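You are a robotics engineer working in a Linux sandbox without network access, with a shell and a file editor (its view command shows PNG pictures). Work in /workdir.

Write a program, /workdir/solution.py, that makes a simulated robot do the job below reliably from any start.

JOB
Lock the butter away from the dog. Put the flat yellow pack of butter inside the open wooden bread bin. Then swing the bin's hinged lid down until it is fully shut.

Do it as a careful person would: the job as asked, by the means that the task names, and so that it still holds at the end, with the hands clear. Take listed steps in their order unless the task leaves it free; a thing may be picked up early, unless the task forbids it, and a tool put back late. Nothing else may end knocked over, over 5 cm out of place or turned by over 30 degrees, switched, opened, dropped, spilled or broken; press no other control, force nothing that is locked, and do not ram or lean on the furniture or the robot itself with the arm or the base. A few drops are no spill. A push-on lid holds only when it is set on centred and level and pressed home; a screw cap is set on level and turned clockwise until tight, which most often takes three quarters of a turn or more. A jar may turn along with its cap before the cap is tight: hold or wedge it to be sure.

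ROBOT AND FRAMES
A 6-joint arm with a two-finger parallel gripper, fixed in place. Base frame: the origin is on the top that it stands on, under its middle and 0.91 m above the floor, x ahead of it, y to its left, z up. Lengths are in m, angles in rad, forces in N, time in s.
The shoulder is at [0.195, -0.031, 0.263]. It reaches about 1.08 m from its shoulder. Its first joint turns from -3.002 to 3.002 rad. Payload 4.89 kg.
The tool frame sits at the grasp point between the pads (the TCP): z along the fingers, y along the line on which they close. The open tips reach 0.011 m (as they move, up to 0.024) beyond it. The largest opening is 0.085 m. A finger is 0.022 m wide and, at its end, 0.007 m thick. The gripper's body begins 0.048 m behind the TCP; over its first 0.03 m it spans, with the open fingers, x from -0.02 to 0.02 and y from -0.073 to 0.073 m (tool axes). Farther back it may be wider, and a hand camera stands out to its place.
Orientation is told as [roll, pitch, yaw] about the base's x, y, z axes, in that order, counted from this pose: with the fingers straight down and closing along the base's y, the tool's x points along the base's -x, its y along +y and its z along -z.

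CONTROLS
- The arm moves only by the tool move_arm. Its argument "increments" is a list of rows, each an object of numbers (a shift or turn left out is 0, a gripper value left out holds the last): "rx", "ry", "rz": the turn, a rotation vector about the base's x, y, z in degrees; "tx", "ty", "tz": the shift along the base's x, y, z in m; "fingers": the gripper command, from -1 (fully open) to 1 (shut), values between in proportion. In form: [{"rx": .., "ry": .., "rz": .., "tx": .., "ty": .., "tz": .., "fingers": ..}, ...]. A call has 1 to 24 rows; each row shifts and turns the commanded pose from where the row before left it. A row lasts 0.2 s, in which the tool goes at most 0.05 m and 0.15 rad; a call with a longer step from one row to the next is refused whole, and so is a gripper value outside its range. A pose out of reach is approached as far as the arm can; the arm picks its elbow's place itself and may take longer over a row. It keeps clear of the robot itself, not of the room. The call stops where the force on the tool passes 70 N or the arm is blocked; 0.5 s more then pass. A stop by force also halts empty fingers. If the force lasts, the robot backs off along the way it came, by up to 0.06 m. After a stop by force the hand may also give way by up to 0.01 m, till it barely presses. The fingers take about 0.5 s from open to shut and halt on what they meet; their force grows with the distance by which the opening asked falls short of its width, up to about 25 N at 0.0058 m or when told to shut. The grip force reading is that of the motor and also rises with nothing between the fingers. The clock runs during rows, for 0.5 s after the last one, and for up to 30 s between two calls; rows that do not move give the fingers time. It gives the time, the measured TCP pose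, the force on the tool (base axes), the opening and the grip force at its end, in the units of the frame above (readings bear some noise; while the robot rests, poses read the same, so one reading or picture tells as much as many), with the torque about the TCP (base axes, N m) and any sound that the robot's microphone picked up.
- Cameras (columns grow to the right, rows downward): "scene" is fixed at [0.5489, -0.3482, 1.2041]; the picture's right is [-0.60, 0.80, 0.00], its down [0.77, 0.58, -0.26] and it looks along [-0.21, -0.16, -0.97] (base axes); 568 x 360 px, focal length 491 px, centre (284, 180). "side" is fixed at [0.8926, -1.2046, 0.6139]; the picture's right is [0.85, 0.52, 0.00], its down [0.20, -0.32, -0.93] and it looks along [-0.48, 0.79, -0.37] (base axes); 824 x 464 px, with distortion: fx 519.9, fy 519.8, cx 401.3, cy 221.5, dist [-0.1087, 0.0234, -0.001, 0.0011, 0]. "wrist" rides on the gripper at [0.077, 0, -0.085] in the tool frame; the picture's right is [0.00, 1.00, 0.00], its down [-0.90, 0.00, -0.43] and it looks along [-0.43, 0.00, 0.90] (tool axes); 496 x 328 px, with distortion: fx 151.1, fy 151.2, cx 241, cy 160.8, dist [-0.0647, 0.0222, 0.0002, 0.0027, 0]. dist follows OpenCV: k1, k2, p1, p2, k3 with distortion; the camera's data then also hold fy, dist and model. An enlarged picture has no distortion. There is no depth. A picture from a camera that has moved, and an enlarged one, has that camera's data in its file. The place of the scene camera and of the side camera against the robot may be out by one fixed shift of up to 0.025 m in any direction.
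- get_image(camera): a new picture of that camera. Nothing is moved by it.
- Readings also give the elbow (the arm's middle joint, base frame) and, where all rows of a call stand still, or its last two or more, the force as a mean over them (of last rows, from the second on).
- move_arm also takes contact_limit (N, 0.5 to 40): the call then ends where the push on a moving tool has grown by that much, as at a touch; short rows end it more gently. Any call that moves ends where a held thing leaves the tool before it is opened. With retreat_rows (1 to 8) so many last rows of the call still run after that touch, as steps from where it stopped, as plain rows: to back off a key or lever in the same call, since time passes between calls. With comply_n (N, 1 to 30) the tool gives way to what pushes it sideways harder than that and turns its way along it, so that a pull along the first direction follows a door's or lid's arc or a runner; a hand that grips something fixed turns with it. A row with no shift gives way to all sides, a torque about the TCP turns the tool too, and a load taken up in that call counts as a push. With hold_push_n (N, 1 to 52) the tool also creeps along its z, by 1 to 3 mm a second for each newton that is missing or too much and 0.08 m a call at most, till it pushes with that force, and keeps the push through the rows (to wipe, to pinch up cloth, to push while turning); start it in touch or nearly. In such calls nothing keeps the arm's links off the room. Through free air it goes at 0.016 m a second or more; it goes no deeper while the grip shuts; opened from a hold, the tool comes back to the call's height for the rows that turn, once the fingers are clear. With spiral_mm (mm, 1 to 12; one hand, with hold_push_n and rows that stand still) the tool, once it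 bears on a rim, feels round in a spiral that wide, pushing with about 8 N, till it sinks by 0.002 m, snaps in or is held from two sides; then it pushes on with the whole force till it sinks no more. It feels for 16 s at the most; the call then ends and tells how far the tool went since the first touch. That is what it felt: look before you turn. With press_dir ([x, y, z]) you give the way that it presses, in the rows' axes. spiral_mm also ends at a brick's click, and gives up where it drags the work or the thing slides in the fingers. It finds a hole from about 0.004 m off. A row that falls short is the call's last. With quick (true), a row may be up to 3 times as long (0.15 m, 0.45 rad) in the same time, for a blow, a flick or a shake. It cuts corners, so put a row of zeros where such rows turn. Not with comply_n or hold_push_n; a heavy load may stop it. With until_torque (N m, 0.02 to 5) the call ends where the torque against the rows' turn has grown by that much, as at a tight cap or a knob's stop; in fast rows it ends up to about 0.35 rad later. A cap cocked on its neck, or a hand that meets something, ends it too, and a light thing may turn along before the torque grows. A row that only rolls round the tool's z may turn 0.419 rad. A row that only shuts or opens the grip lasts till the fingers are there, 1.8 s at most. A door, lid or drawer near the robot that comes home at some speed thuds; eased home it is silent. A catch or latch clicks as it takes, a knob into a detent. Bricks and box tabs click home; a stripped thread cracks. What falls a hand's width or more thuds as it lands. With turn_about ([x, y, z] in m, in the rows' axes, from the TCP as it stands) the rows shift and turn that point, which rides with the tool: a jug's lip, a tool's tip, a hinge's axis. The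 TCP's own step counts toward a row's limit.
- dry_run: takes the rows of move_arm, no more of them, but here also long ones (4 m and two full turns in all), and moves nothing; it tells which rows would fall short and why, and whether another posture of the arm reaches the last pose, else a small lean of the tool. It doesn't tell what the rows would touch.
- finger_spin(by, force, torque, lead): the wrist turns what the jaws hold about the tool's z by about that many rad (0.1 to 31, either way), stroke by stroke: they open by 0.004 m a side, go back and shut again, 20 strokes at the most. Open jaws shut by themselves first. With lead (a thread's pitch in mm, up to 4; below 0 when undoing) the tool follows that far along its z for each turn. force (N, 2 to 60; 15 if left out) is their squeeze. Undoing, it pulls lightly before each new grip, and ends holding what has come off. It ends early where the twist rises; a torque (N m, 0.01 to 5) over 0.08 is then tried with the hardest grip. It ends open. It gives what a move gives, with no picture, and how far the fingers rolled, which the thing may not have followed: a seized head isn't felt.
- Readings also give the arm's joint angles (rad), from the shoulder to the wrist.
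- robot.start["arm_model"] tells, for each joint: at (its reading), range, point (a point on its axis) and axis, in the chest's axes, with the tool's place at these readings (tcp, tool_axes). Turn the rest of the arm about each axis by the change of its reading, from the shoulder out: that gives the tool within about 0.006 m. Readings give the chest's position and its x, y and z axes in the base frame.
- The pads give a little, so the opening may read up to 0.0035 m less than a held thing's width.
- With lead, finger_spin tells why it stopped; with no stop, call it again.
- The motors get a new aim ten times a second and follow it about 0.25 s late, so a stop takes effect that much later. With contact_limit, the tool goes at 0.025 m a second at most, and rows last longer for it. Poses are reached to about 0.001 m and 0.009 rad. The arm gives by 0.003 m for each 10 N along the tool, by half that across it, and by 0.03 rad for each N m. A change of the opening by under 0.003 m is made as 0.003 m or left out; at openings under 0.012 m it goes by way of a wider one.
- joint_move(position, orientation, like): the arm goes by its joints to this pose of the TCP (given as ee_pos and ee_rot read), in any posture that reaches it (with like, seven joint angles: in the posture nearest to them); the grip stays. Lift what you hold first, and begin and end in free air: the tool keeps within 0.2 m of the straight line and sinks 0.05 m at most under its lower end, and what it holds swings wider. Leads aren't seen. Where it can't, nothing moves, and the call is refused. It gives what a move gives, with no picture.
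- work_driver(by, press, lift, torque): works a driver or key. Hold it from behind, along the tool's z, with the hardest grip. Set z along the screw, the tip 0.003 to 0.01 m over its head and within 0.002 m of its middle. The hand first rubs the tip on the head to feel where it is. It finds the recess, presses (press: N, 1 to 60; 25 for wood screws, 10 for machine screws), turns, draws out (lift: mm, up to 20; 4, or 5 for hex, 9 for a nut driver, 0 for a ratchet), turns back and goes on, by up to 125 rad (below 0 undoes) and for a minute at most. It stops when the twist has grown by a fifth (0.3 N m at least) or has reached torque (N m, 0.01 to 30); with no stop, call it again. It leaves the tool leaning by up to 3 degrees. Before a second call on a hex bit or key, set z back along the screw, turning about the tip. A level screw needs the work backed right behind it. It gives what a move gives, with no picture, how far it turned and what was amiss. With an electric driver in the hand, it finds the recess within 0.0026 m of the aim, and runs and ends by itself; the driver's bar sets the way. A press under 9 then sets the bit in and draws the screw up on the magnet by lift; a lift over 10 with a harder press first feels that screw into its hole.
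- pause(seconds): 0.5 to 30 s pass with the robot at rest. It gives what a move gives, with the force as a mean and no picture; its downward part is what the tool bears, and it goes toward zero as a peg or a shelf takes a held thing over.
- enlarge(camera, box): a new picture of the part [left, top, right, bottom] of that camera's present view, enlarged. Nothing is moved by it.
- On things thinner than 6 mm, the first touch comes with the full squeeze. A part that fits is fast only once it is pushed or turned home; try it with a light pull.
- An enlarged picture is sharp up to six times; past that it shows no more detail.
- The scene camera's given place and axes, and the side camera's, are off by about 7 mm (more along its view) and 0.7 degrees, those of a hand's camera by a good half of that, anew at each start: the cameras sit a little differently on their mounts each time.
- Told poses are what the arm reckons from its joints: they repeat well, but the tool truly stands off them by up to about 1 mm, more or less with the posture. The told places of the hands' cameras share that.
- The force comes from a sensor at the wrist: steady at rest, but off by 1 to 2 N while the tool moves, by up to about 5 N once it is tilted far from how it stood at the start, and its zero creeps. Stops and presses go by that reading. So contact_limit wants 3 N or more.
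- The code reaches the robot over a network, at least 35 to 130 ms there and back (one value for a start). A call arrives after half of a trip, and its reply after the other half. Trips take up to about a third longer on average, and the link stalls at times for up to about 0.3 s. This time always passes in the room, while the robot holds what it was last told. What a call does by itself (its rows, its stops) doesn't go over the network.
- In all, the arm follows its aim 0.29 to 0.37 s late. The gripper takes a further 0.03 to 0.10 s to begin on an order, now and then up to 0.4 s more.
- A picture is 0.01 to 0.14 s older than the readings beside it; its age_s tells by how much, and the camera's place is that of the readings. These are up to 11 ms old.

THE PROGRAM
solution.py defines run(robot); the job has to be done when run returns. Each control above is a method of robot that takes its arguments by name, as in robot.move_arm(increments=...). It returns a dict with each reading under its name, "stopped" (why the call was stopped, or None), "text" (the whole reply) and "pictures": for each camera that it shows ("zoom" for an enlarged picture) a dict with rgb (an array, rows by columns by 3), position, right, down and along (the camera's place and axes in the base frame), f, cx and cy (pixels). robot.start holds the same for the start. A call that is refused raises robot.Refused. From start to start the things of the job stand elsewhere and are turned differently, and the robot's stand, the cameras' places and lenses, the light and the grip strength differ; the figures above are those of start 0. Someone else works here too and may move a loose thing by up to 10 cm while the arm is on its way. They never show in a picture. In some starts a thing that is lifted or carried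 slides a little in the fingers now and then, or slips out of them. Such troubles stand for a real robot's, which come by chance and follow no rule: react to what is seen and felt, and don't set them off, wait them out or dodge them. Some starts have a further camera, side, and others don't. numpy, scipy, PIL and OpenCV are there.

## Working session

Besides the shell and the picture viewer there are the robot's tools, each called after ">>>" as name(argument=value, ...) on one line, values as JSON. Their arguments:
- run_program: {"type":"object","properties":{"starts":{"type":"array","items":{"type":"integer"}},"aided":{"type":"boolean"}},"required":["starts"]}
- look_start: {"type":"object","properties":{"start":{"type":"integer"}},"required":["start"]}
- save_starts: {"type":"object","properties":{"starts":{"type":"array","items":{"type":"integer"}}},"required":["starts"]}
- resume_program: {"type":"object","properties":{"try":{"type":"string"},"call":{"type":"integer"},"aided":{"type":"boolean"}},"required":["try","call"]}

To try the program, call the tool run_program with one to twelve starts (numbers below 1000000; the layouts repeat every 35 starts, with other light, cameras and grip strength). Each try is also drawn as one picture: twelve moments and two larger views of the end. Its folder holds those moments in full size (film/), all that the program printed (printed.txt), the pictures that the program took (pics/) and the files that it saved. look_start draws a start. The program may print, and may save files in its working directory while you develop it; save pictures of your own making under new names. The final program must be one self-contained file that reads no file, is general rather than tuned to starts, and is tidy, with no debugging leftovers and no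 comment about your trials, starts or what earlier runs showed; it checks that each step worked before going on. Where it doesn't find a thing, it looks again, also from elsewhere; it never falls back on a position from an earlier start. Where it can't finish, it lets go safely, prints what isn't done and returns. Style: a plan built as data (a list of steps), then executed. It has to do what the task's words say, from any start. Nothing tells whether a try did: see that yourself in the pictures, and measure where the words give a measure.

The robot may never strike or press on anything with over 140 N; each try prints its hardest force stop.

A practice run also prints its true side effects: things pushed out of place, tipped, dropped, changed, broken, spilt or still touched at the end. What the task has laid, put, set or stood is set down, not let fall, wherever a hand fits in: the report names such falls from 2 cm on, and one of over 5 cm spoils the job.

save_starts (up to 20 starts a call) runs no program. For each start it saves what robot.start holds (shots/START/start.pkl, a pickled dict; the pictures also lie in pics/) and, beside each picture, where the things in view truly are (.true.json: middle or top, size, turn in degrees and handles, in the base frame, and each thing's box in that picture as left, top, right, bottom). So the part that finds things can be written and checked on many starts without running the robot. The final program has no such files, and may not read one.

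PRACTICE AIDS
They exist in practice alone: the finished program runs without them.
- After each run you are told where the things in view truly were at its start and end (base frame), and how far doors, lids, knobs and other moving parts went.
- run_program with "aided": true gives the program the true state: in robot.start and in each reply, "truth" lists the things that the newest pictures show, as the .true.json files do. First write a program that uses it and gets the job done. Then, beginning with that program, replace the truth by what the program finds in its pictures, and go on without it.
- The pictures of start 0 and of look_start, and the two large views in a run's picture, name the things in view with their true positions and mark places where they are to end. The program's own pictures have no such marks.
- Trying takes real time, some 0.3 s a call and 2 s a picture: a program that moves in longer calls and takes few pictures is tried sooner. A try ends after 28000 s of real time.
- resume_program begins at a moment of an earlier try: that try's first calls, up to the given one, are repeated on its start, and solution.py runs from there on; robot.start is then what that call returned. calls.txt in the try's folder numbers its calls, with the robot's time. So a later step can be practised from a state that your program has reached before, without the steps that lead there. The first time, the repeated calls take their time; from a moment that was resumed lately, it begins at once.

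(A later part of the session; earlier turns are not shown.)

>>> run_program(starts=[8068,8069,8071,8072,8074,8075,8076,8078,8079,8081,8083,8084])

```text
start 8068: the program ran to its end; ended at 81 s after 45 calls; force stops 0; side effects: none; picture: runs/050_start8068/film.png
truly, at the start (base frame, m): salted butter box middle [0.409, -0.388, 0.023], turned 132.0 degrees; bread bin inside top [0.665, -0.679, 0.012], turned -45.0 degrees; bread bin lid middle [0.724, -0.619, 0.253], turned to 80.0 degrees (shut 0.0, open 88.0); lavender stalk middle [0.768, -0.268, 0.314], turned -46.0 degrees; red ribbon bow middle [0.713, -0.255, 0.235], turned -45.0 degrees; short lavender stalk middle [0.788, -0.23, 0.297], turned -45.0 degrees; black paint brush middle [0.801, -0.237, 0.301], turned -48.0 degrees; white brush pot middle [0.785, -0.247, 0.263], turned -45.0 degrees
truly, at the end (base frame, m): salted butter box middle [0.661, -0.668, 0.047], turned 135.0 degrees; bread bin inside top [0.665, -0.679, 0.012], turned -45.0 degrees; bread bin lid middle [0.663, -0.68, 0.138], turned to -0.0 degrees (shut 0.0, open 88.0); spray trigger middle [0.686, -0.346, 0.213], turned to -0.0 degrees (shut 0.0, open 22.0); lavender stalk middle [0.768, -0.268, 0.314], turned -46.0 degrees; succulent tray middle [0.833, -0.359, 0.239], turned -45.0 degrees; red ribbon bow middle [0.713, -0.255, 0.235], turned -45.0 degrees; kitchen spray bottle middle [0.709, -0.37, 0.134], turned -45.0 degrees; bread bin middle [0.665, -0.679, 0.065], turned -45.0 degrees; slice of bread middle [0.611, -0.627, 0.019]; plant food dropper bottle middle [0.912, -0.389, 0.265], turned -45.0 degrees; white brush pot middle [0.785, -0.247, 0.263], turned -45.0 degrees; short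 lavender stalk middle [0.788, -0.23, 0.297], turned -45.0 degrees; black paint brush middle [0.801, -0.237, 0.301], turned -48.0 degrees; white ginger jar middle [0.877, -0.272, 0.293], turned -45.0 degrees; soap plunger middle [0.93, -0.584, 0.151], slid to -0.0 (shut 0.0, open 0.014)
truly, parts that move: bread bin lid turns from 0 (shut) to 88 (open) degrees: 80 at the start, -0 to 80 on the way, -0 at the end; soap plunger slides from 0 (shut) to 14 (open) mm: -0 at the start, -0 to -0 on the way, -0 at the end; spray trigger turns from 0 (shut) to 22 (open) degrees: -0 at the start, -0 to -0 on the way, -0 at the end; extractor wall switch turns from -9 (shut) to 9 (open) degrees: -9 at the start, -9 to -9 on the way, -9 at the end
Done: the butter is in the bread bin and the lid is shut.

start 8069: the program ran to its end; ended at 81 s after 42 calls; force stops 0; side effects: none; picture: runs/050_start8069/film.png
truly, at the start (base frame, m): salted butter box middle [0.369, -0.561, 0.023], turned 133.0 degrees; bread bin inside top [0.665, -0.679, 0.012], turned -45.0 degrees; bread bin lid middle [0.724, -0.619, 0.253], turned to 80.0 degrees (shut 0.0, open 88.0); lavender stalk middle [0.768, -0.268, 0.314], turned -46.0 degrees; spray trigger middle [0.686, -0.346, 0.213], turned to -0.0 degrees (shut 0.0, open 22.0); red ribbon bow middle [0.713, -0.255, 0.235], turned -45.0 degrees; short lavender stalk middle [0.788, -0.23, 0.297], turned -45.0 degrees; black paint brush middle [0.801, -0.237, 0.301], turned -48.0 degrees; white brush pot middle [0.785, -0.247, 0.263], turned -45.0 degrees
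truly, at the end (base frame, m): salted butter box middle [0.659, -0.67, 0.047], turned 135.0 degrees; bread bin inside top [0.665, -0.679, 0.012], turned -45.0 degrees; bread bin lid middle [0.663, -0.68, 0.138], turned to -0.0 degrees (shut 0.0, open 88.0); spray trigger middle [0.686, -0.346, 0.213], turned to -0.0 degrees (shut 0.0, open 22.0); lavender stalk middle [0.768, -0.268, 0.314], turned -46.0 degrees; succulent tray middle [0.833, -0.359, 0.239], turned -45.0 degrees; red ribbon bow middle [0.713, -0.255, 0.235], turned -45.0 degrees; kitchen spray bottle middle [0.709, -0.37, 0.134], turned -45.0 degrees; bread bin middle [0.665, -0.679, 0.065], turned -45.0 degrees; slice of bread middle [0.611, -0.627, 0.019]; white brush pot middle [0.785, -0.247, 0.263], turned -45.0 degrees; plant food dropper bottle middle [0.912, -0.389, 0.265], turned -45.0 degrees; short lavender stalk middle [0.788, -0.23, 0.297], turned -45.0 degrees; black paint brush middle [0.801, -0.237, 0.301], turned -48.0 degrees; white ginger jar middle [0.877, -0.272, 0.293], turned -45.0 degrees; soap plunger middle [0.93, -0.584, 0.151], slid to -0.0 (shut 0.0, open 0.014)
truly, parts that move: bread bin lid turns from 0 (shut) to 88 (open) degrees: 80 at the start, -0 to 80 on the way, -0 at the end; spray trigger turns from 0 (shut) to 22 (open) degrees: -0 at the start, -0 to -0 on the way, -0 at the end; soap plunger slides from 0 (shut) to 14 (open) mm: -0 at the start, -0 to -0 on the way, -0 at the end
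Done: the butter is in the bread bin and the lid is shut.

start 8071: the program ran to its end; ended at 74 s after 40 calls; force stops 0; side effects: none; picture: runs/050_start8071/film.png
truly, at the start (base frame, m): salted butter box middle [0.603, 0.028, 0.023], turned 152.0 degrees; bread bin inside top [0.85, 0.14, 0.012], turned 0.0 degrees; bread bin lid middle [0.85, 0.225, 0.253], turned to 80.0 degrees (shut 0.0, open 88.0)
truly, at the end (base frame, m): salted butter box middle [0.843, 0.138, 0.047], turned 180.0 degrees; bread bin inside top [0.85, 0.14, 0.012], turned 0.0 degrees; bread bin lid middle [0.85, 0.138, 0.138], turned to -0.0 degrees (shut 0.0, open 88.0); spray trigger middle [0.63, 0.39, 0.213], turned to -0.0 degrees (shut 0.0, open 22.0); lavender stalk middle [0.632, 0.503, 0.314], turned -1.0 degrees; succulent tray middle [0.743, 0.485, 0.239], turned 0.0 degrees; red ribbon bow middle [0.585, 0.474, 0.235], turned 0.0 degrees; kitchen spray bottle middle [0.663, 0.39, 0.134], turned 0.0 degrees; bread bin middle [0.85, 0.14, 0.065], turned 0.0 degrees; slice of bread middle [0.775, 0.139, 0.018]; plant food dropper bottle middle [0.82, 0.52, 0.265], turned 0.0 degrees; white brush pot middle [0.63, 0.53, 0.263], turned 0.0 degrees; short lavender stalk middle [0.62, 0.545, 0.297], turned 0.0 degrees; black paint brush middle [0.634, 0.549, 0.301], turned -3.0 degrees; white ginger jar middle [0.712, 0.578, 0.293], turned 0.0 degrees; soap plunger middle [0.97, 0.395, 0.151], slid to -0.0 (shut 0.0, open 0.014)
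truly, parts that move: bread bin lid turns from 0 (shut) to 88 (open) degrees: 80 at the start, -0 to 80 on the way, -0 at the end; spray trigger turns from 0 (shut) to 22 (open) degrees: -0 at the start, -0 to -0 on the way, -0 at the end; window top drawer slides from 0 (shut) to 420 (open) mm: 0 at the start, 0 to 0 on the way, 0 at the end; soap plunger slides from 0 (shut) to 14 (open) mm: -0 at the start, -0 to -0 on the way, -0 at the end; window second drawer slides from 0 (shut) to 420 (open) mm: 0 at the start, 0 to 0 on the way, 0 at the end
Done: the butter is in the bread bin and the lid is shut.

start 8072: the program ran to its end; ended at 85 s after 45 calls; force stops 0; side effects: none; picture: runs/050_start8072/film.png
truly, at the start (base frame, m): salted butter box middle [0.359, -0.359, 0.023], turned 25.0 degrees; bread bin inside top [0.629, -0.643, 0.012], turned -45.0 degrees; bread bin lid middle [0.689, -0.584, 0.253], turned to 80.0 degrees (shut 0.0, open 88.0)
truly, at the end (base frame, m): salted butter box middle [0.627, -0.637, 0.047], turned -45.0 degrees; bread bin inside top [0.629, -0.643, 0.012], turned -45.0 degrees; bread bin lid middle [0.628, -0.645, 0.138], turned to -0.0 degrees (shut 0.0, open 88.0); spray trigger middle [0.65, -0.311, 0.213], turned to -0.0 degrees (shut 0.0, open 22.0); lavender stalk middle [0.732, -0.233, 0.314], turned -46.0 degrees; succulent tray middle [0.798, -0.324, 0.239], turned -45.0 degrees; red ribbon bow middle [0.678, -0.22, 0.235], turned -45.0 degrees; kitchen spray bottle middle [0.674, -0.334, 0.134], turned -45.0 degrees; bread bin middle [0.629, -0.643, 0.065], turned -45.0 degrees; slice of bread middle [0.576, -0.591, 0.019]; white brush pot middle [0.75, -0.212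, 0.263], turned -45.0 degrees; plant food dropper bottle middle [0.877, -0.354, 0.265], turned -45.0 degrees; short lavender stalk middle [0.753, -0.195, 0.297], turned -45.0 degrees; black paint brush middle [0.766, -0.201, 0.301], turned -48.0 degrees; white ginger jar middle [0.841, -0.236, 0.293], turned -45.0 degrees; soap plunger middle [0.894, -0.548, 0.151], slid to -0.0 (shut 0.0, open 0.014)
truly, parts that move: bread bin lid turns from 0 (shut) to 88 (open) degrees: 80 at the start, -0 to 80 on the way, -0 at the end; spray trigger turns from 0 (shut) to 22 (open) degrees: -0 at the start, -0 to -0 on the way, -0 at the end; extractor wall switch turns from -9 (shut) to 9 (open) degrees: -9 at the start, -9 to -9 on the way, -9 at the end; soap plunger slides from 0 (shut) to 14 (open) mm: -0 at the start, -0 to -0 on the way, -0 at the end; window top drawer slides from 0 (shut) to 420 (open) mm: 0 at the start, 0 to 0 on the way, 0 at the end
Done: the butter is in the bread bin and the lid is shut.

start 8074: the program ran to its end; ended at 82 s after 47 calls; force stops 0; side effects: none; picture: runs/050_start8074/film.png
truly, at the start (base frame, m): salted butter box middle [0.312, -0.542, 0.023], turned -116.0 degrees; bread bin inside top [0.665, -0.608, 0.012], turned -45.0 degrees; bread bin lid middle [0.724, -0.548, 0.253], turned to 80.0 degrees (shut 0.0, open 88.0); lavender stalk middle [0.768, -0.198, 0.314], turned -46.0 degrees
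truly, at the end (base frame, m): salted butter box middle [0.661, -0.599, 0.047], turned -44.0 degrees; bread bin lid middle [0.663, -0.609, 0.138], turned to -0.0 degrees (shut 0.0, open 88.0); spray trigger middle [0.686, -0.275, 0.213], turned to -0.0 degrees (shut 0.0, open 22.0); lavender stalk middle [0.768, -0.198, 0.314], turned -46.0 degrees; succulent tray middle [0.833, -0.288, 0.239], turned -45.0 degrees; red ribbon bow middle [0.713, -0.185, 0.235], turned -45.0 degrees; kitchen spray bottle middle [0.709, -0.299, 0.134], turned -45.0 degrees; bread bin middle [0.665, -0.608, 0.065], turned -45.0 degrees; slice of bread middle [0.611, -0.556, 0.019]; plant food dropper bottle middle [0.912, -0.318, 0.265], turned -45.0 degrees; white brush pot middle [0.785, -0.177, 0.263], turned -45.0 degrees; short lavender stalk middle [0.788, -0.159, 0.297], turned -45.0 degrees; black paint brush middle [0.801, -0.166, 0.301], turned -48.0 degrees; white ginger jar middle [0.877, -0.201, 0.293], turned -45.0 degrees; soap plunger middle [0.93, -0.513, 0.151], slid to -0.0 (shut 0.0, open 0.014)
truly, parts that move: bread bin lid turns from 0 (shut) to 88 (open) degrees: 80 at the start, -0 to 80 on the way, -0 at the end; soap plunger slides from 0 (shut) to 14 (open) mm: -0 at the start, -0 to -0 on the way, -0 at the end; spray trigger turns from 0 (shut) to 22 (open) degrees: -0 at the start, -0 to -0 on the way, -0 at the end; left cupboard right door turns from 0 (shut) to 100 (open) degrees: 0 at the start, 0 to 0 on the way, 0 at the end; window top drawer slides from 0 (shut) to 420 (open) mm: 0 at the start, 0 to 0 on the way, 0 at the end; window second drawer slides from 0 (shut) to 420 (open) mm: 0 at the start, 0 to 0 on the way, 0 at the end
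Done: the butter is in the bread bin and the lid is shut.

start 8075: the program ran to its end; ended at 80 s after 45 calls; force stops 0; side effects: none; picture: runs/050_start8075/film.png
truly, at the start (base frame, m): salted butter box middle [0.412, -0.41, 0.023], turned -72.0 degrees; bread bin inside top [0.63, -0.643, 0.012], turned -45.0 degrees; bread bin lid middle [0.689, -0.583, 0.253], turned to 80.0 degrees (shut 0.0, open 88.0); lavender stalk middle [0.732, -0.233, 0.314], turned -46.0 degrees; red ribbon bow middle [0.678, -0.22, 0.235], turned -45.0 degrees; spray trigger middle [0.65, -0.311, 0.213], turned to -0.0 degrees (shut 0.0, open 22.0)
truly, at the end (base frame, m): salted butter box middle [0.628, -0.631, 0.047], turned -45.0 degrees; bread bin lid middle [0.628, -0.644, 0.138], turned to -0.0 degrees (shut 0.0, open 88.0); spray trigger middle [0.65, -0.311, 0.213], turned to -0.0 degrees (shut 0.0, open 22.0); lavender stalk middle [0.732, -0.233, 0.314], turned -46.0 degrees; succulent tray middle [0.798, -0.324, 0.239], turned -45.0 degrees; red ribbon bow middle [0.678, -0.22, 0.235], turned -45.0 degrees; kitchen spray bottle middle [0.674, -0.334, 0.134], turned -45.0 degrees; bread bin middle [0.63, -0.643, 0.065], turned -45.0 degrees; slice of bread middle [0.576, -0.591, 0.019]; white brush pot middle [0.75, -0.212, 0.263], turned -45.0 degrees; plant food dropper bottle middle [0.877, -0.353, 0.265], turned -45.0 degrees; short lavender stalk middle [0.753, -0.194, 0.297], turned -45.0 degrees; black paint brush middle [0.766, -0.201, 0.301], turned -48.0 degrees; white ginger jar middle [0.842, -0.236, 0.293], turned -45.0 degrees; soap plunger middle [0.894, -0.548, 0.151], slid to -0.0 (shut 0.0, open 0.014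)
truly, parts that move: bread bin lid turns from 0 (shut) to 88 (open) degrees: 80 at the start, -0 to 80 on the way, -0 at the end; spray trigger turns from 0 (shut) to 22 (open) degrees: -0 at the start, -0 to -0 on the way, -0 at the end; soap plunger slides from 0 (shut) to 14 (open) mm: -0 at the start, -0 to -0 on the way, -0 at the end; window top drawer slides from 0 (shut) to 420 (open) mm: 0 at the start, 0 to 0 on the way, 0 at the end; window second drawer slides from 0 (shut) to 420 (open) mm: 0 at the start, 0 to 0 on the way, 0 at the end
Done: the butter is in the bread bin and the lid is shut.

start 8076: the program ran to its end; ended at 110 s after 69 calls; force stops 0; side effects: none; picture: runs/050_start8076/film.png
truly, at the start (base frame, m): salted butter box middle [0.344, -0.632, 0.023], turned 87.0 degrees; bread bin inside top [0.594, -0.608, 0.012], turned -45.0 degrees; bread bin lid middle [0.654, -0.548, 0.253], turned to 80.0 degrees (shut 0.0, open 88.0); lavender stalk middle [0.697, -0.197, 0.314], turned -46.0 degrees; short lavender stalk middle [0.718, -0.159, 0.297], turned -45.0 degrees; black paint brush middle [0.731, -0.166, 0.301], turned -48.0 degrees; red ribbon bow middle [0.643, -0.184, 0.235], turned -45.0 degrees; white brush pot middle [0.714, -0.176, 0.263], turned -45.0 degrees; spray trigger middle [0.615, -0.275, 0.213], turned to -0.0 degrees (shut 0.0, open 22.0); white ginger jar middle [0.806, -0.2, 0.293], turned -45.0 degrees; extractor wall switch middle [0.355, 0.113, 0.174], turned to -9.0 degrees (shut -9.0, open 9.0)
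truly, at the end (base frame, m): salted butter box middle [0.589, -0.599, 0.047], turned 135.0 degrees; bread bin lid middle [0.593, -0.609, 0.138], turned to -0.0 degrees (shut 0.0, open 88.0); spray trigger middle [0.615, -0.275, 0.213], turned to -0.0 degrees (shut 0.0, open 22.0); lavender stalk middle [0.697, -0.197, 0.314], turned -46.0 degrees; succulent tray middle [0.762, -0.288, 0.239], turned -45.0 degrees; red ribbon bow middle [0.643, -0.184, 0.235], turned -45.0 degrees; kitchen spray bottle middle [0.639, -0.299, 0.134], turned -45.0 degrees; bread bin middle [0.594, -0.608, 0.065], turned -45.0 degrees; slice of bread middle [0.541, -0.556, 0.018]; white brush pot middle [0.714, -0.176, 0.263], turned -45.0 degrees; plant food dropper bottle middle [0.842, -0.318, 0.265], turned -45.0 degrees; short lavender stalk middle [0.718, -0.159, 0.297], turned -45.0 degrees; black paint brush middle [0.731, -0.166, 0.301], turned -48.0 degrees; white ginger jar middle [0.806, -0.2, 0.293], turned -45.0 degrees; soap plunger middle [0.859, -0.513, 0.151], slid to -0.0 (shut 0.0, open 0.014)
truly, parts that move: bread bin lid turns from 0 (shut) to 88 (open) degrees: 80 at the start, -0 to 80 on the way, -0 at the end; spray trigger turns from 0 (shut) to 22 (open) degrees: -0 at the start, -0 to -0 on the way, -0 at the end; extractor wall switch turns from -9 (shut) to 9 (open) degrees: -9 at the start, -9 to -9 on the way, -9 at the end; window top drawer slides from 0 (shut) to 420 (open) mm: 0 at the start, 0 to 0 on the way, 0 at the end; left cupboard right door turns from 0 (shut) to 100 (open) degrees: 0 at the start, 0 to 0 on the way, 0 at the end; soap plunger slides from 0 (shut) to 14 (open) mm: -0 at the start, -0 to -0 on the way, -0 at the end
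Could not carry the pack to the bin: stopped in row 6: the held thing left the tool.
Done: the butter is in the bread bin and the lid is shut.

start 8078: the program ran to its end; ended at 81 s after 42 calls; force stops 0; side effects: none; picture: runs/050_start8078/film.png
truly, at the start (base frame, m): salted butter box middle [0.443, -0.377, 0.023], turned 162.0 degrees; bread bin inside top [0.594, -0.608, 0.012], turned -45.0 degrees; bread bin lid middle [0.654, -0.548, 0.253], turned to 80.0 degrees (shut 0.0, open 88.0); extractor wall switch middle [0.355, 0.113, 0.174], turned to -9.0 degrees (shut -9.0, open 9.0); lavender stalk middle [0.697, -0.197, 0.314], turned -46.0 degrees; red ribbon bow middle [0.643, -0.184, 0.235], turned -45.0 degrees; short lavender stalk middle [0.718, -0.159, 0.297], turned -45.0 degrees; black paint brush middle [0.731, -0.166, 0.301], turned -48.0 degrees; back door socket right switch middle [0.23, 0.237, 0.199], turned to -9.0 degrees (shut -9.0, open 9.0); white brush pot middle [0.714, -0.176, 0.263], turned -45.0 degrees; spray trigger middle [0.615, -0.275, 0.213], turned to -0.0 degrees (shut 0.0, open 22.0); back door socket left switch middle [0.217, 0.25, 0.199], turned to -9.0 degrees (shut -9.0, open 9.0)
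truly, at the end (base frame, m): salted butter box middle [0.589, -0.599, 0.047], turned 135.0 degrees; bread bin lid middle [0.593, -0.609, 0.138], turned to -0.0 degrees (shut 0.0, open 88.0); spray trigger middle [0.615, -0.275, 0.213], turned to -0.0 degrees (shut 0.0, open 22.0); lavender stalk middle [0.697, -0.197, 0.314], turned -46.0 degrees; succulent tray middle [0.762, -0.288, 0.239], turned -45.0 degrees; red ribbon bow middle [0.643, -0.184, 0.235], turned -45.0 degrees; kitchen spray bottle middle [0.639, -0.299, 0.134], turned -45.0 degrees; bread bin middle [0.594, -0.608, 0.065], turned -45.0 degrees; slice of bread middle [0.541, -0.556, 0.018]; white brush pot middle [0.714, -0.176, 0.263], turned -45.0 degrees; plant food dropper bottle middle [0.842, -0.318, 0.265], turned -45.0 degrees; short lavender stalk middle [0.718, -0.159, 0.297], turned -45.0 degrees; black paint brush middle [0.731, -0.166, 0.301], turned -48.0 degrees; white ginger jar middle [0.806, -0.2, 0.293], turned -45.0 degrees; soap plunger middle [0.859, -0.513, 0.151], slid to -0.0 (shut 0.0, open 0.014)
truly, parts that move: bread bin lid turns from 0 (shut) to 88 (open) degrees: 80 at the start, -0 to 80 on the way, -0 at the end; extractor wall switch turns from -9 (shut) to 9 (open) degrees: -9 at the start, -9 to -9 on the way, -9 at the end; back door socket right switch turns from -9 (shut) to 9 (open) degrees: -9 at the start, -9 to -9 on the way, -9 at the end; spray trigger turns from 0 (shut) to 22 (open) degrees: -0 at the start, -0 to -0 on the way, -0 at the end; back door socket left switch turns from -9 (shut) to 9 (open) degrees: -9 at the start, -9 to -9 on the way, -9 at the end; soap plunger slides from 0 (shut) to 14 (open) mm: -0 at the start, -0 to -0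 on the way, -0 at the end
Done: the butter is in the bread bin and the lid is shut.

start 8079: the program ran to its end; ended at 83 s after 43 calls; force stops 0; side effects: none; picture: runs/050_start8079/film.png
truly, at the start (base frame, m): salted butter box middle [0.327, -0.238, 0.023], turned -117.0 degrees; bread bin inside top [0.665, -0.679, 0.012], turned -45.0 degrees; bread bin lid middle [0.724, -0.619, 0.253], turned to 80.0 degrees (shut 0.0, open 88.0); spray trigger middle [0.686, -0.346, 0.213], turned to -0.0 degrees (shut 0.0, open 22.0)
truly, at the end (base frame, m): salted butter box middle [0.657, -0.669, 0.047], turned -45.0 degrees; bread bin inside top [0.665, -0.679, 0.012], turned -45.0 degrees; bread bin lid middle [0.663, -0.68, 0.138], turned to -0.0 degrees (shut 0.0, open 88.0); spray trigger middle [0.686, -0.346, 0.213], turned to -0.0 degrees (shut 0.0, open 22.0); lavender stalk middle [0.768, -0.268, 0.314], turned -46.0 degrees; succulent tray middle [0.833, -0.359, 0.239], turned -45.0 degrees; red ribbon bow middle [0.713, -0.255, 0.235], turned -45.0 degrees; kitchen spray bottle middle [0.709, -0.37, 0.134], turned -45.0 degrees; bread bin middle [0.665, -0.679, 0.065], turned -45.0 degrees; slice of bread middle [0.611, -0.627, 0.019]; white brush pot middle [0.785, -0.247, 0.263], turned -45.0 degrees; plant food dropper bottle middle [0.912, -0.389, 0.265], turned -45.0 degrees; short lavender stalk middle [0.788, -0.23, 0.297], turned -45.0 degrees; black paint brush middle [0.801, -0.237, 0.301], turned -48.0 degrees; white ginger jar middle [0.877, -0.272, 0.293], turned -45.0 degrees
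truly, parts that move: bread bin lid turns from 0 (shut) to 88 (open) degrees: 80 at the start, -0 to 80 on the way, -0 at the end; spray trigger turns from 0 (shut) to 22 (open) degrees: -0 at the start, -0 to -0 on the way, -0 at the end; soap plunger slides from 0 (shut) to 14 (open) mm: -0 at the start, -0 to -0 on the way, -0 at the end; extractor wall switch turns from -9 (shut) to 9 (open) degrees: -9 at the start, -9 to -9 on the way, -9 at the end; back door socket right switch turns from -9 (shut) to 9 (open) degrees: -9 at the start, -9 to -9 on the way, -9 at the end; back door socket left switch turns from -9 (shut) to 9 (open) degrees: -9 at the start, -9 to -9 on the way, -9 at the end; window top drawer slides from 0 (shut) to 420 (open) mm: 0 at the start, 0 to 0 on the way, 0 at the end; window second drawer slides from 0 (shut) to 420 (open) mm: 0 at the start, 0 to 0 on the way, 0 at the end
Done: the butter is in the bread bin and the lid is shut.

start 8081: the program ran to its end; ended at 129 s after 88 calls; force stops 0; side effects: none; picture: runs/050_start8081/film.png
truly, at the start (base frame, m): salted butter box middle [0.393, 0.089, 0.023], turned -118.0 degrees; bread bin inside top [0.95, 0.04, 0.012], turned 0.0 degrees; bread bin lid middle [0.95, 0.125, 0.253], turned to 80.0 degrees (shut 0.0, open 88.0)
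truly, at the end (base frame, m): salted butter box middle [0.937, 0.041, 0.047], turned 180.0 degrees; bread bin inside top [0.95, 0.04, 0.012], turned 0.0 degrees; bread bin lid middle [0.95, 0.038, 0.138], turned to -0.0 degrees (shut 0.0, open 88.0); spray trigger middle [0.73, 0.29, 0.213], turned to -0.0 degrees (shut 0.0, open 22.0); lavender stalk middle [0.732, 0.403, 0.314], turned -1.0 degrees; succulent tray middle [0.843, 0.385, 0.239], turned 0.0 degrees; red ribbon bow middle [0.685, 0.374, 0.235], turned 0.0 degrees; kitchen spray bottle middle [0.763, 0.29, 0.134], turned 0.0 degrees; bread bin middle [0.95, 0.04, 0.065], turned 0.0 degrees; slice of bread middle [0.875, 0.039, 0.019]; white brush pot middle [0.73, 0.43, 0.263], turned 0.0 degrees; plant food dropper bottle middle [0.92, 0.42, 0.265], turned 0.0 degrees; short lavender stalk middle [0.72, 0.445, 0.297], turned 0.0 degrees; black paint brush middle [0.734, 0.449, 0.301], turned -3.0 degrees; white ginger jar middle [0.812, 0.478, 0.293], turned 0.0 degrees; soap plunger middle [1.07, 0.295, 0.151], slid to -0.0 (shut 0.0, open 0.014)
truly, parts that move: bread bin lid turns from 0 (shut) to 88 (open) degrees: 80 at the start, -0 to 80 on the way, -0 at the end; spray trigger turns from 0 (shut) to 22 (open) degrees: -0 at the start, -0 to -0 on the way, -0 at the end; extractor wall switch turns from -9 (shut) to 9 (open) degrees: -9 at the start, -9 to -9 on the way, -9 at the end; back door socket right switch turns from -9 (shut) to 9 (open) degrees: -9 at the start, -9 to -9 on the way, -9 at the end; soap plunger slides from 0 (shut) to 14 (open) mm: -0 at the start, -0 to -0 on the way, -0 at the end; window top drawer slides from 0 (shut) to 420 (open) mm: 0 at the start, 0 to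 0 on the way, 0 at the end; window second drawer slides from 0 (shut) to 420 (open) mm: 0 at the start, 0 to 0 on the way, 0 at the end
Could not lift the pack: the pack has slid too far out of the fingers.
Could not free the hand: stopped in row 1: the held thing left the tool.
Could not carry the pack to the bin: stopped in row 10: the held thing left the tool.
Done: the butter is in the bread bin and the lid is shut.

start 8083: the program ran to its end; ended at 81 s after 42 calls; force stops 0; side effects: none; picture: runs/050_start8083/film.png
truly, at the start (base frame, m): salted butter box middle [0.432, -0.488, 0.023], turned 150.0 degrees; bread bin inside top [0.63, -0.643, 0.012], turned -45.0 degrees; bread bin lid middle [0.689, -0.583, 0.253], turned to 80.0 degrees (shut 0.0, open 88.0); lavender stalk middle [0.732, -0.233, 0.314], turned -46.0 degrees; short lavender stalk middle [0.753, -0.194, 0.297], turned -45.0 degrees; black paint brush middle [0.766, -0.201, 0.301], turned -48.0 degrees; red ribbon bow middle [0.678, -0.22, 0.235], turned -45.0 degrees; white brush pot middle [0.75, -0.212, 0.263], turned -45.0 degrees; spray trigger middle [0.65, -0.311, 0.213], turned to -0.0 degrees (shut 0.0, open 22.0); white ginger jar middle [0.842, -0.236, 0.293], turned -45.0 degrees
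truly, at the end (base frame, m): salted butter box middle [0.622, -0.63, 0.047], turned 135.0 degrees; bread bin inside top [0.63, -0.643, 0.012], turned -45.0 degrees; bread bin lid middle [0.628, -0.644, 0.138], turned to -0.0 degrees (shut 0.0, open 88.0); spray trigger middle [0.65, -0.311, 0.213], turned to -0.0 degrees (shut 0.0, open 22.0); lavender stalk middle [0.732, -0.233, 0.314], turned -46.0 degrees; succulent tray middle [0.798, -0.324, 0.239], turned -45.0 degrees; red ribbon bow middle [0.678, -0.22, 0.235], turned -45.0 degrees; kitchen spray bottle middle [0.674, -0.334, 0.134], turned -45.0 degrees; bread bin middle [0.63, -0.643, 0.065], turned -45.0 degrees; slice of bread middle [0.576, -0.591, 0.019]; white brush pot middle [0.75, -0.212, 0.263], turned -45.0 degrees; plant food dropper bottle middle [0.877, -0.353, 0.265], turned -45.0 degrees; short lavender stalk middle [0.753, -0.194, 0.297], turned -45.0 degrees; black paint brush middle [0.766, -0.201, 0.301], turned -48.0 degrees; white ginger jar middle [0.842, -0.236, 0.293], turned -45.0 degrees
truly, parts that move: bread bin lid turns from 0 (shut) to 88 (open) degrees: 80 at the start, -0 to 80 on the way, -0 at the end; spray trigger turns from 0 (shut) to 22 (open) degrees: -0 at the start, -0 to -0 on the way, -0 at the end; soap plunger slides from 0 (shut) to 14 (open) mm: -0 at the start, -0 to -0 on the way, -0 at the end
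Done: the butter is in the bread bin and the lid is shut.

start 8084: the program ran to its end; ended at 134 s after 93 calls; force stops 0; side effects: none; picture: runs/050_start8084/film.png
truly, at the start (base frame, m): salted butter box middle [0.281, 0.153, 0.023], turned -53.0 degrees; bread bin inside top [0.643, 0.629, 0.012], turned 45.0 degrees; bread bin lid middle [0.584, 0.689, 0.253], turned to 80.0 degrees (shut 0.0, open 88.0)
truly, at the end (base frame, m): salted butter box middle [0.632, 0.621, 0.047], turned -135.0 degrees; bread bin inside top [0.643, 0.629, 0.012], turned 45.0 degrees; bread bin lid middle [0.645, 0.628, 0.138], turned to -0.0 degrees (shut 0.0, open 88.0); spray trigger middle [0.311, 0.65, 0.213], turned to -0.0 degrees (shut 0.0, open 22.0); lavender stalk middle [0.233, 0.732, 0.314], turned 44.0 degrees; succulent tray middle [0.324, 0.798, 0.239], turned 45.0 degrees; red ribbon bow middle [0.22, 0.678, 0.235], turned 45.0 degrees; kitchen spray bottle middle [0.334, 0.674, 0.134], turned 45.0 degrees; bread bin middle [0.643, 0.629, 0.065], turned 45.0 degrees; slice of bread middle [0.591, 0.576, 0.019]; white brush pot middle [0.212, 0.75, 0.263], turned 45.0 degrees; plant food dropper bottle middle [0.354, 0.877, 0.265], turned 45.0 degrees; short lavender stalk middle [0.195, 0.753, 0.297], turned 45.0 degrees; black paint brush middle [0.201, 0.766, 0.301], turned 42.0 degrees; white ginger jar middle [0.236, 0.841, 0.293], turned 45.0 degrees
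truly, parts that move: bread bin lid turns from 0 (shut) to 88 (open) degrees: 80 at the start, -0 to 80 on the way, -0 at the end; spray trigger turns from 0 (shut) to 22 (open) degrees: -0 at the start, -0 to -0 on the way, -0 at the end; extractor wall switch turns from -9 (shut) to 9 (open) degrees: -9 at the start, -9 to -9 on the way, -9 at the end; soap plunger slides from 0 (shut) to 14 (open) mm: -0 at the start, -0 to -0 on the way, -0 at the end
Could not make room to grip the pack: the pack is no longer under the hand.
Could not carry the pack to the bin: stopped in row 13: the held thing left the tool.
Done: the butter is in the bread bin and the lid is shut.
```

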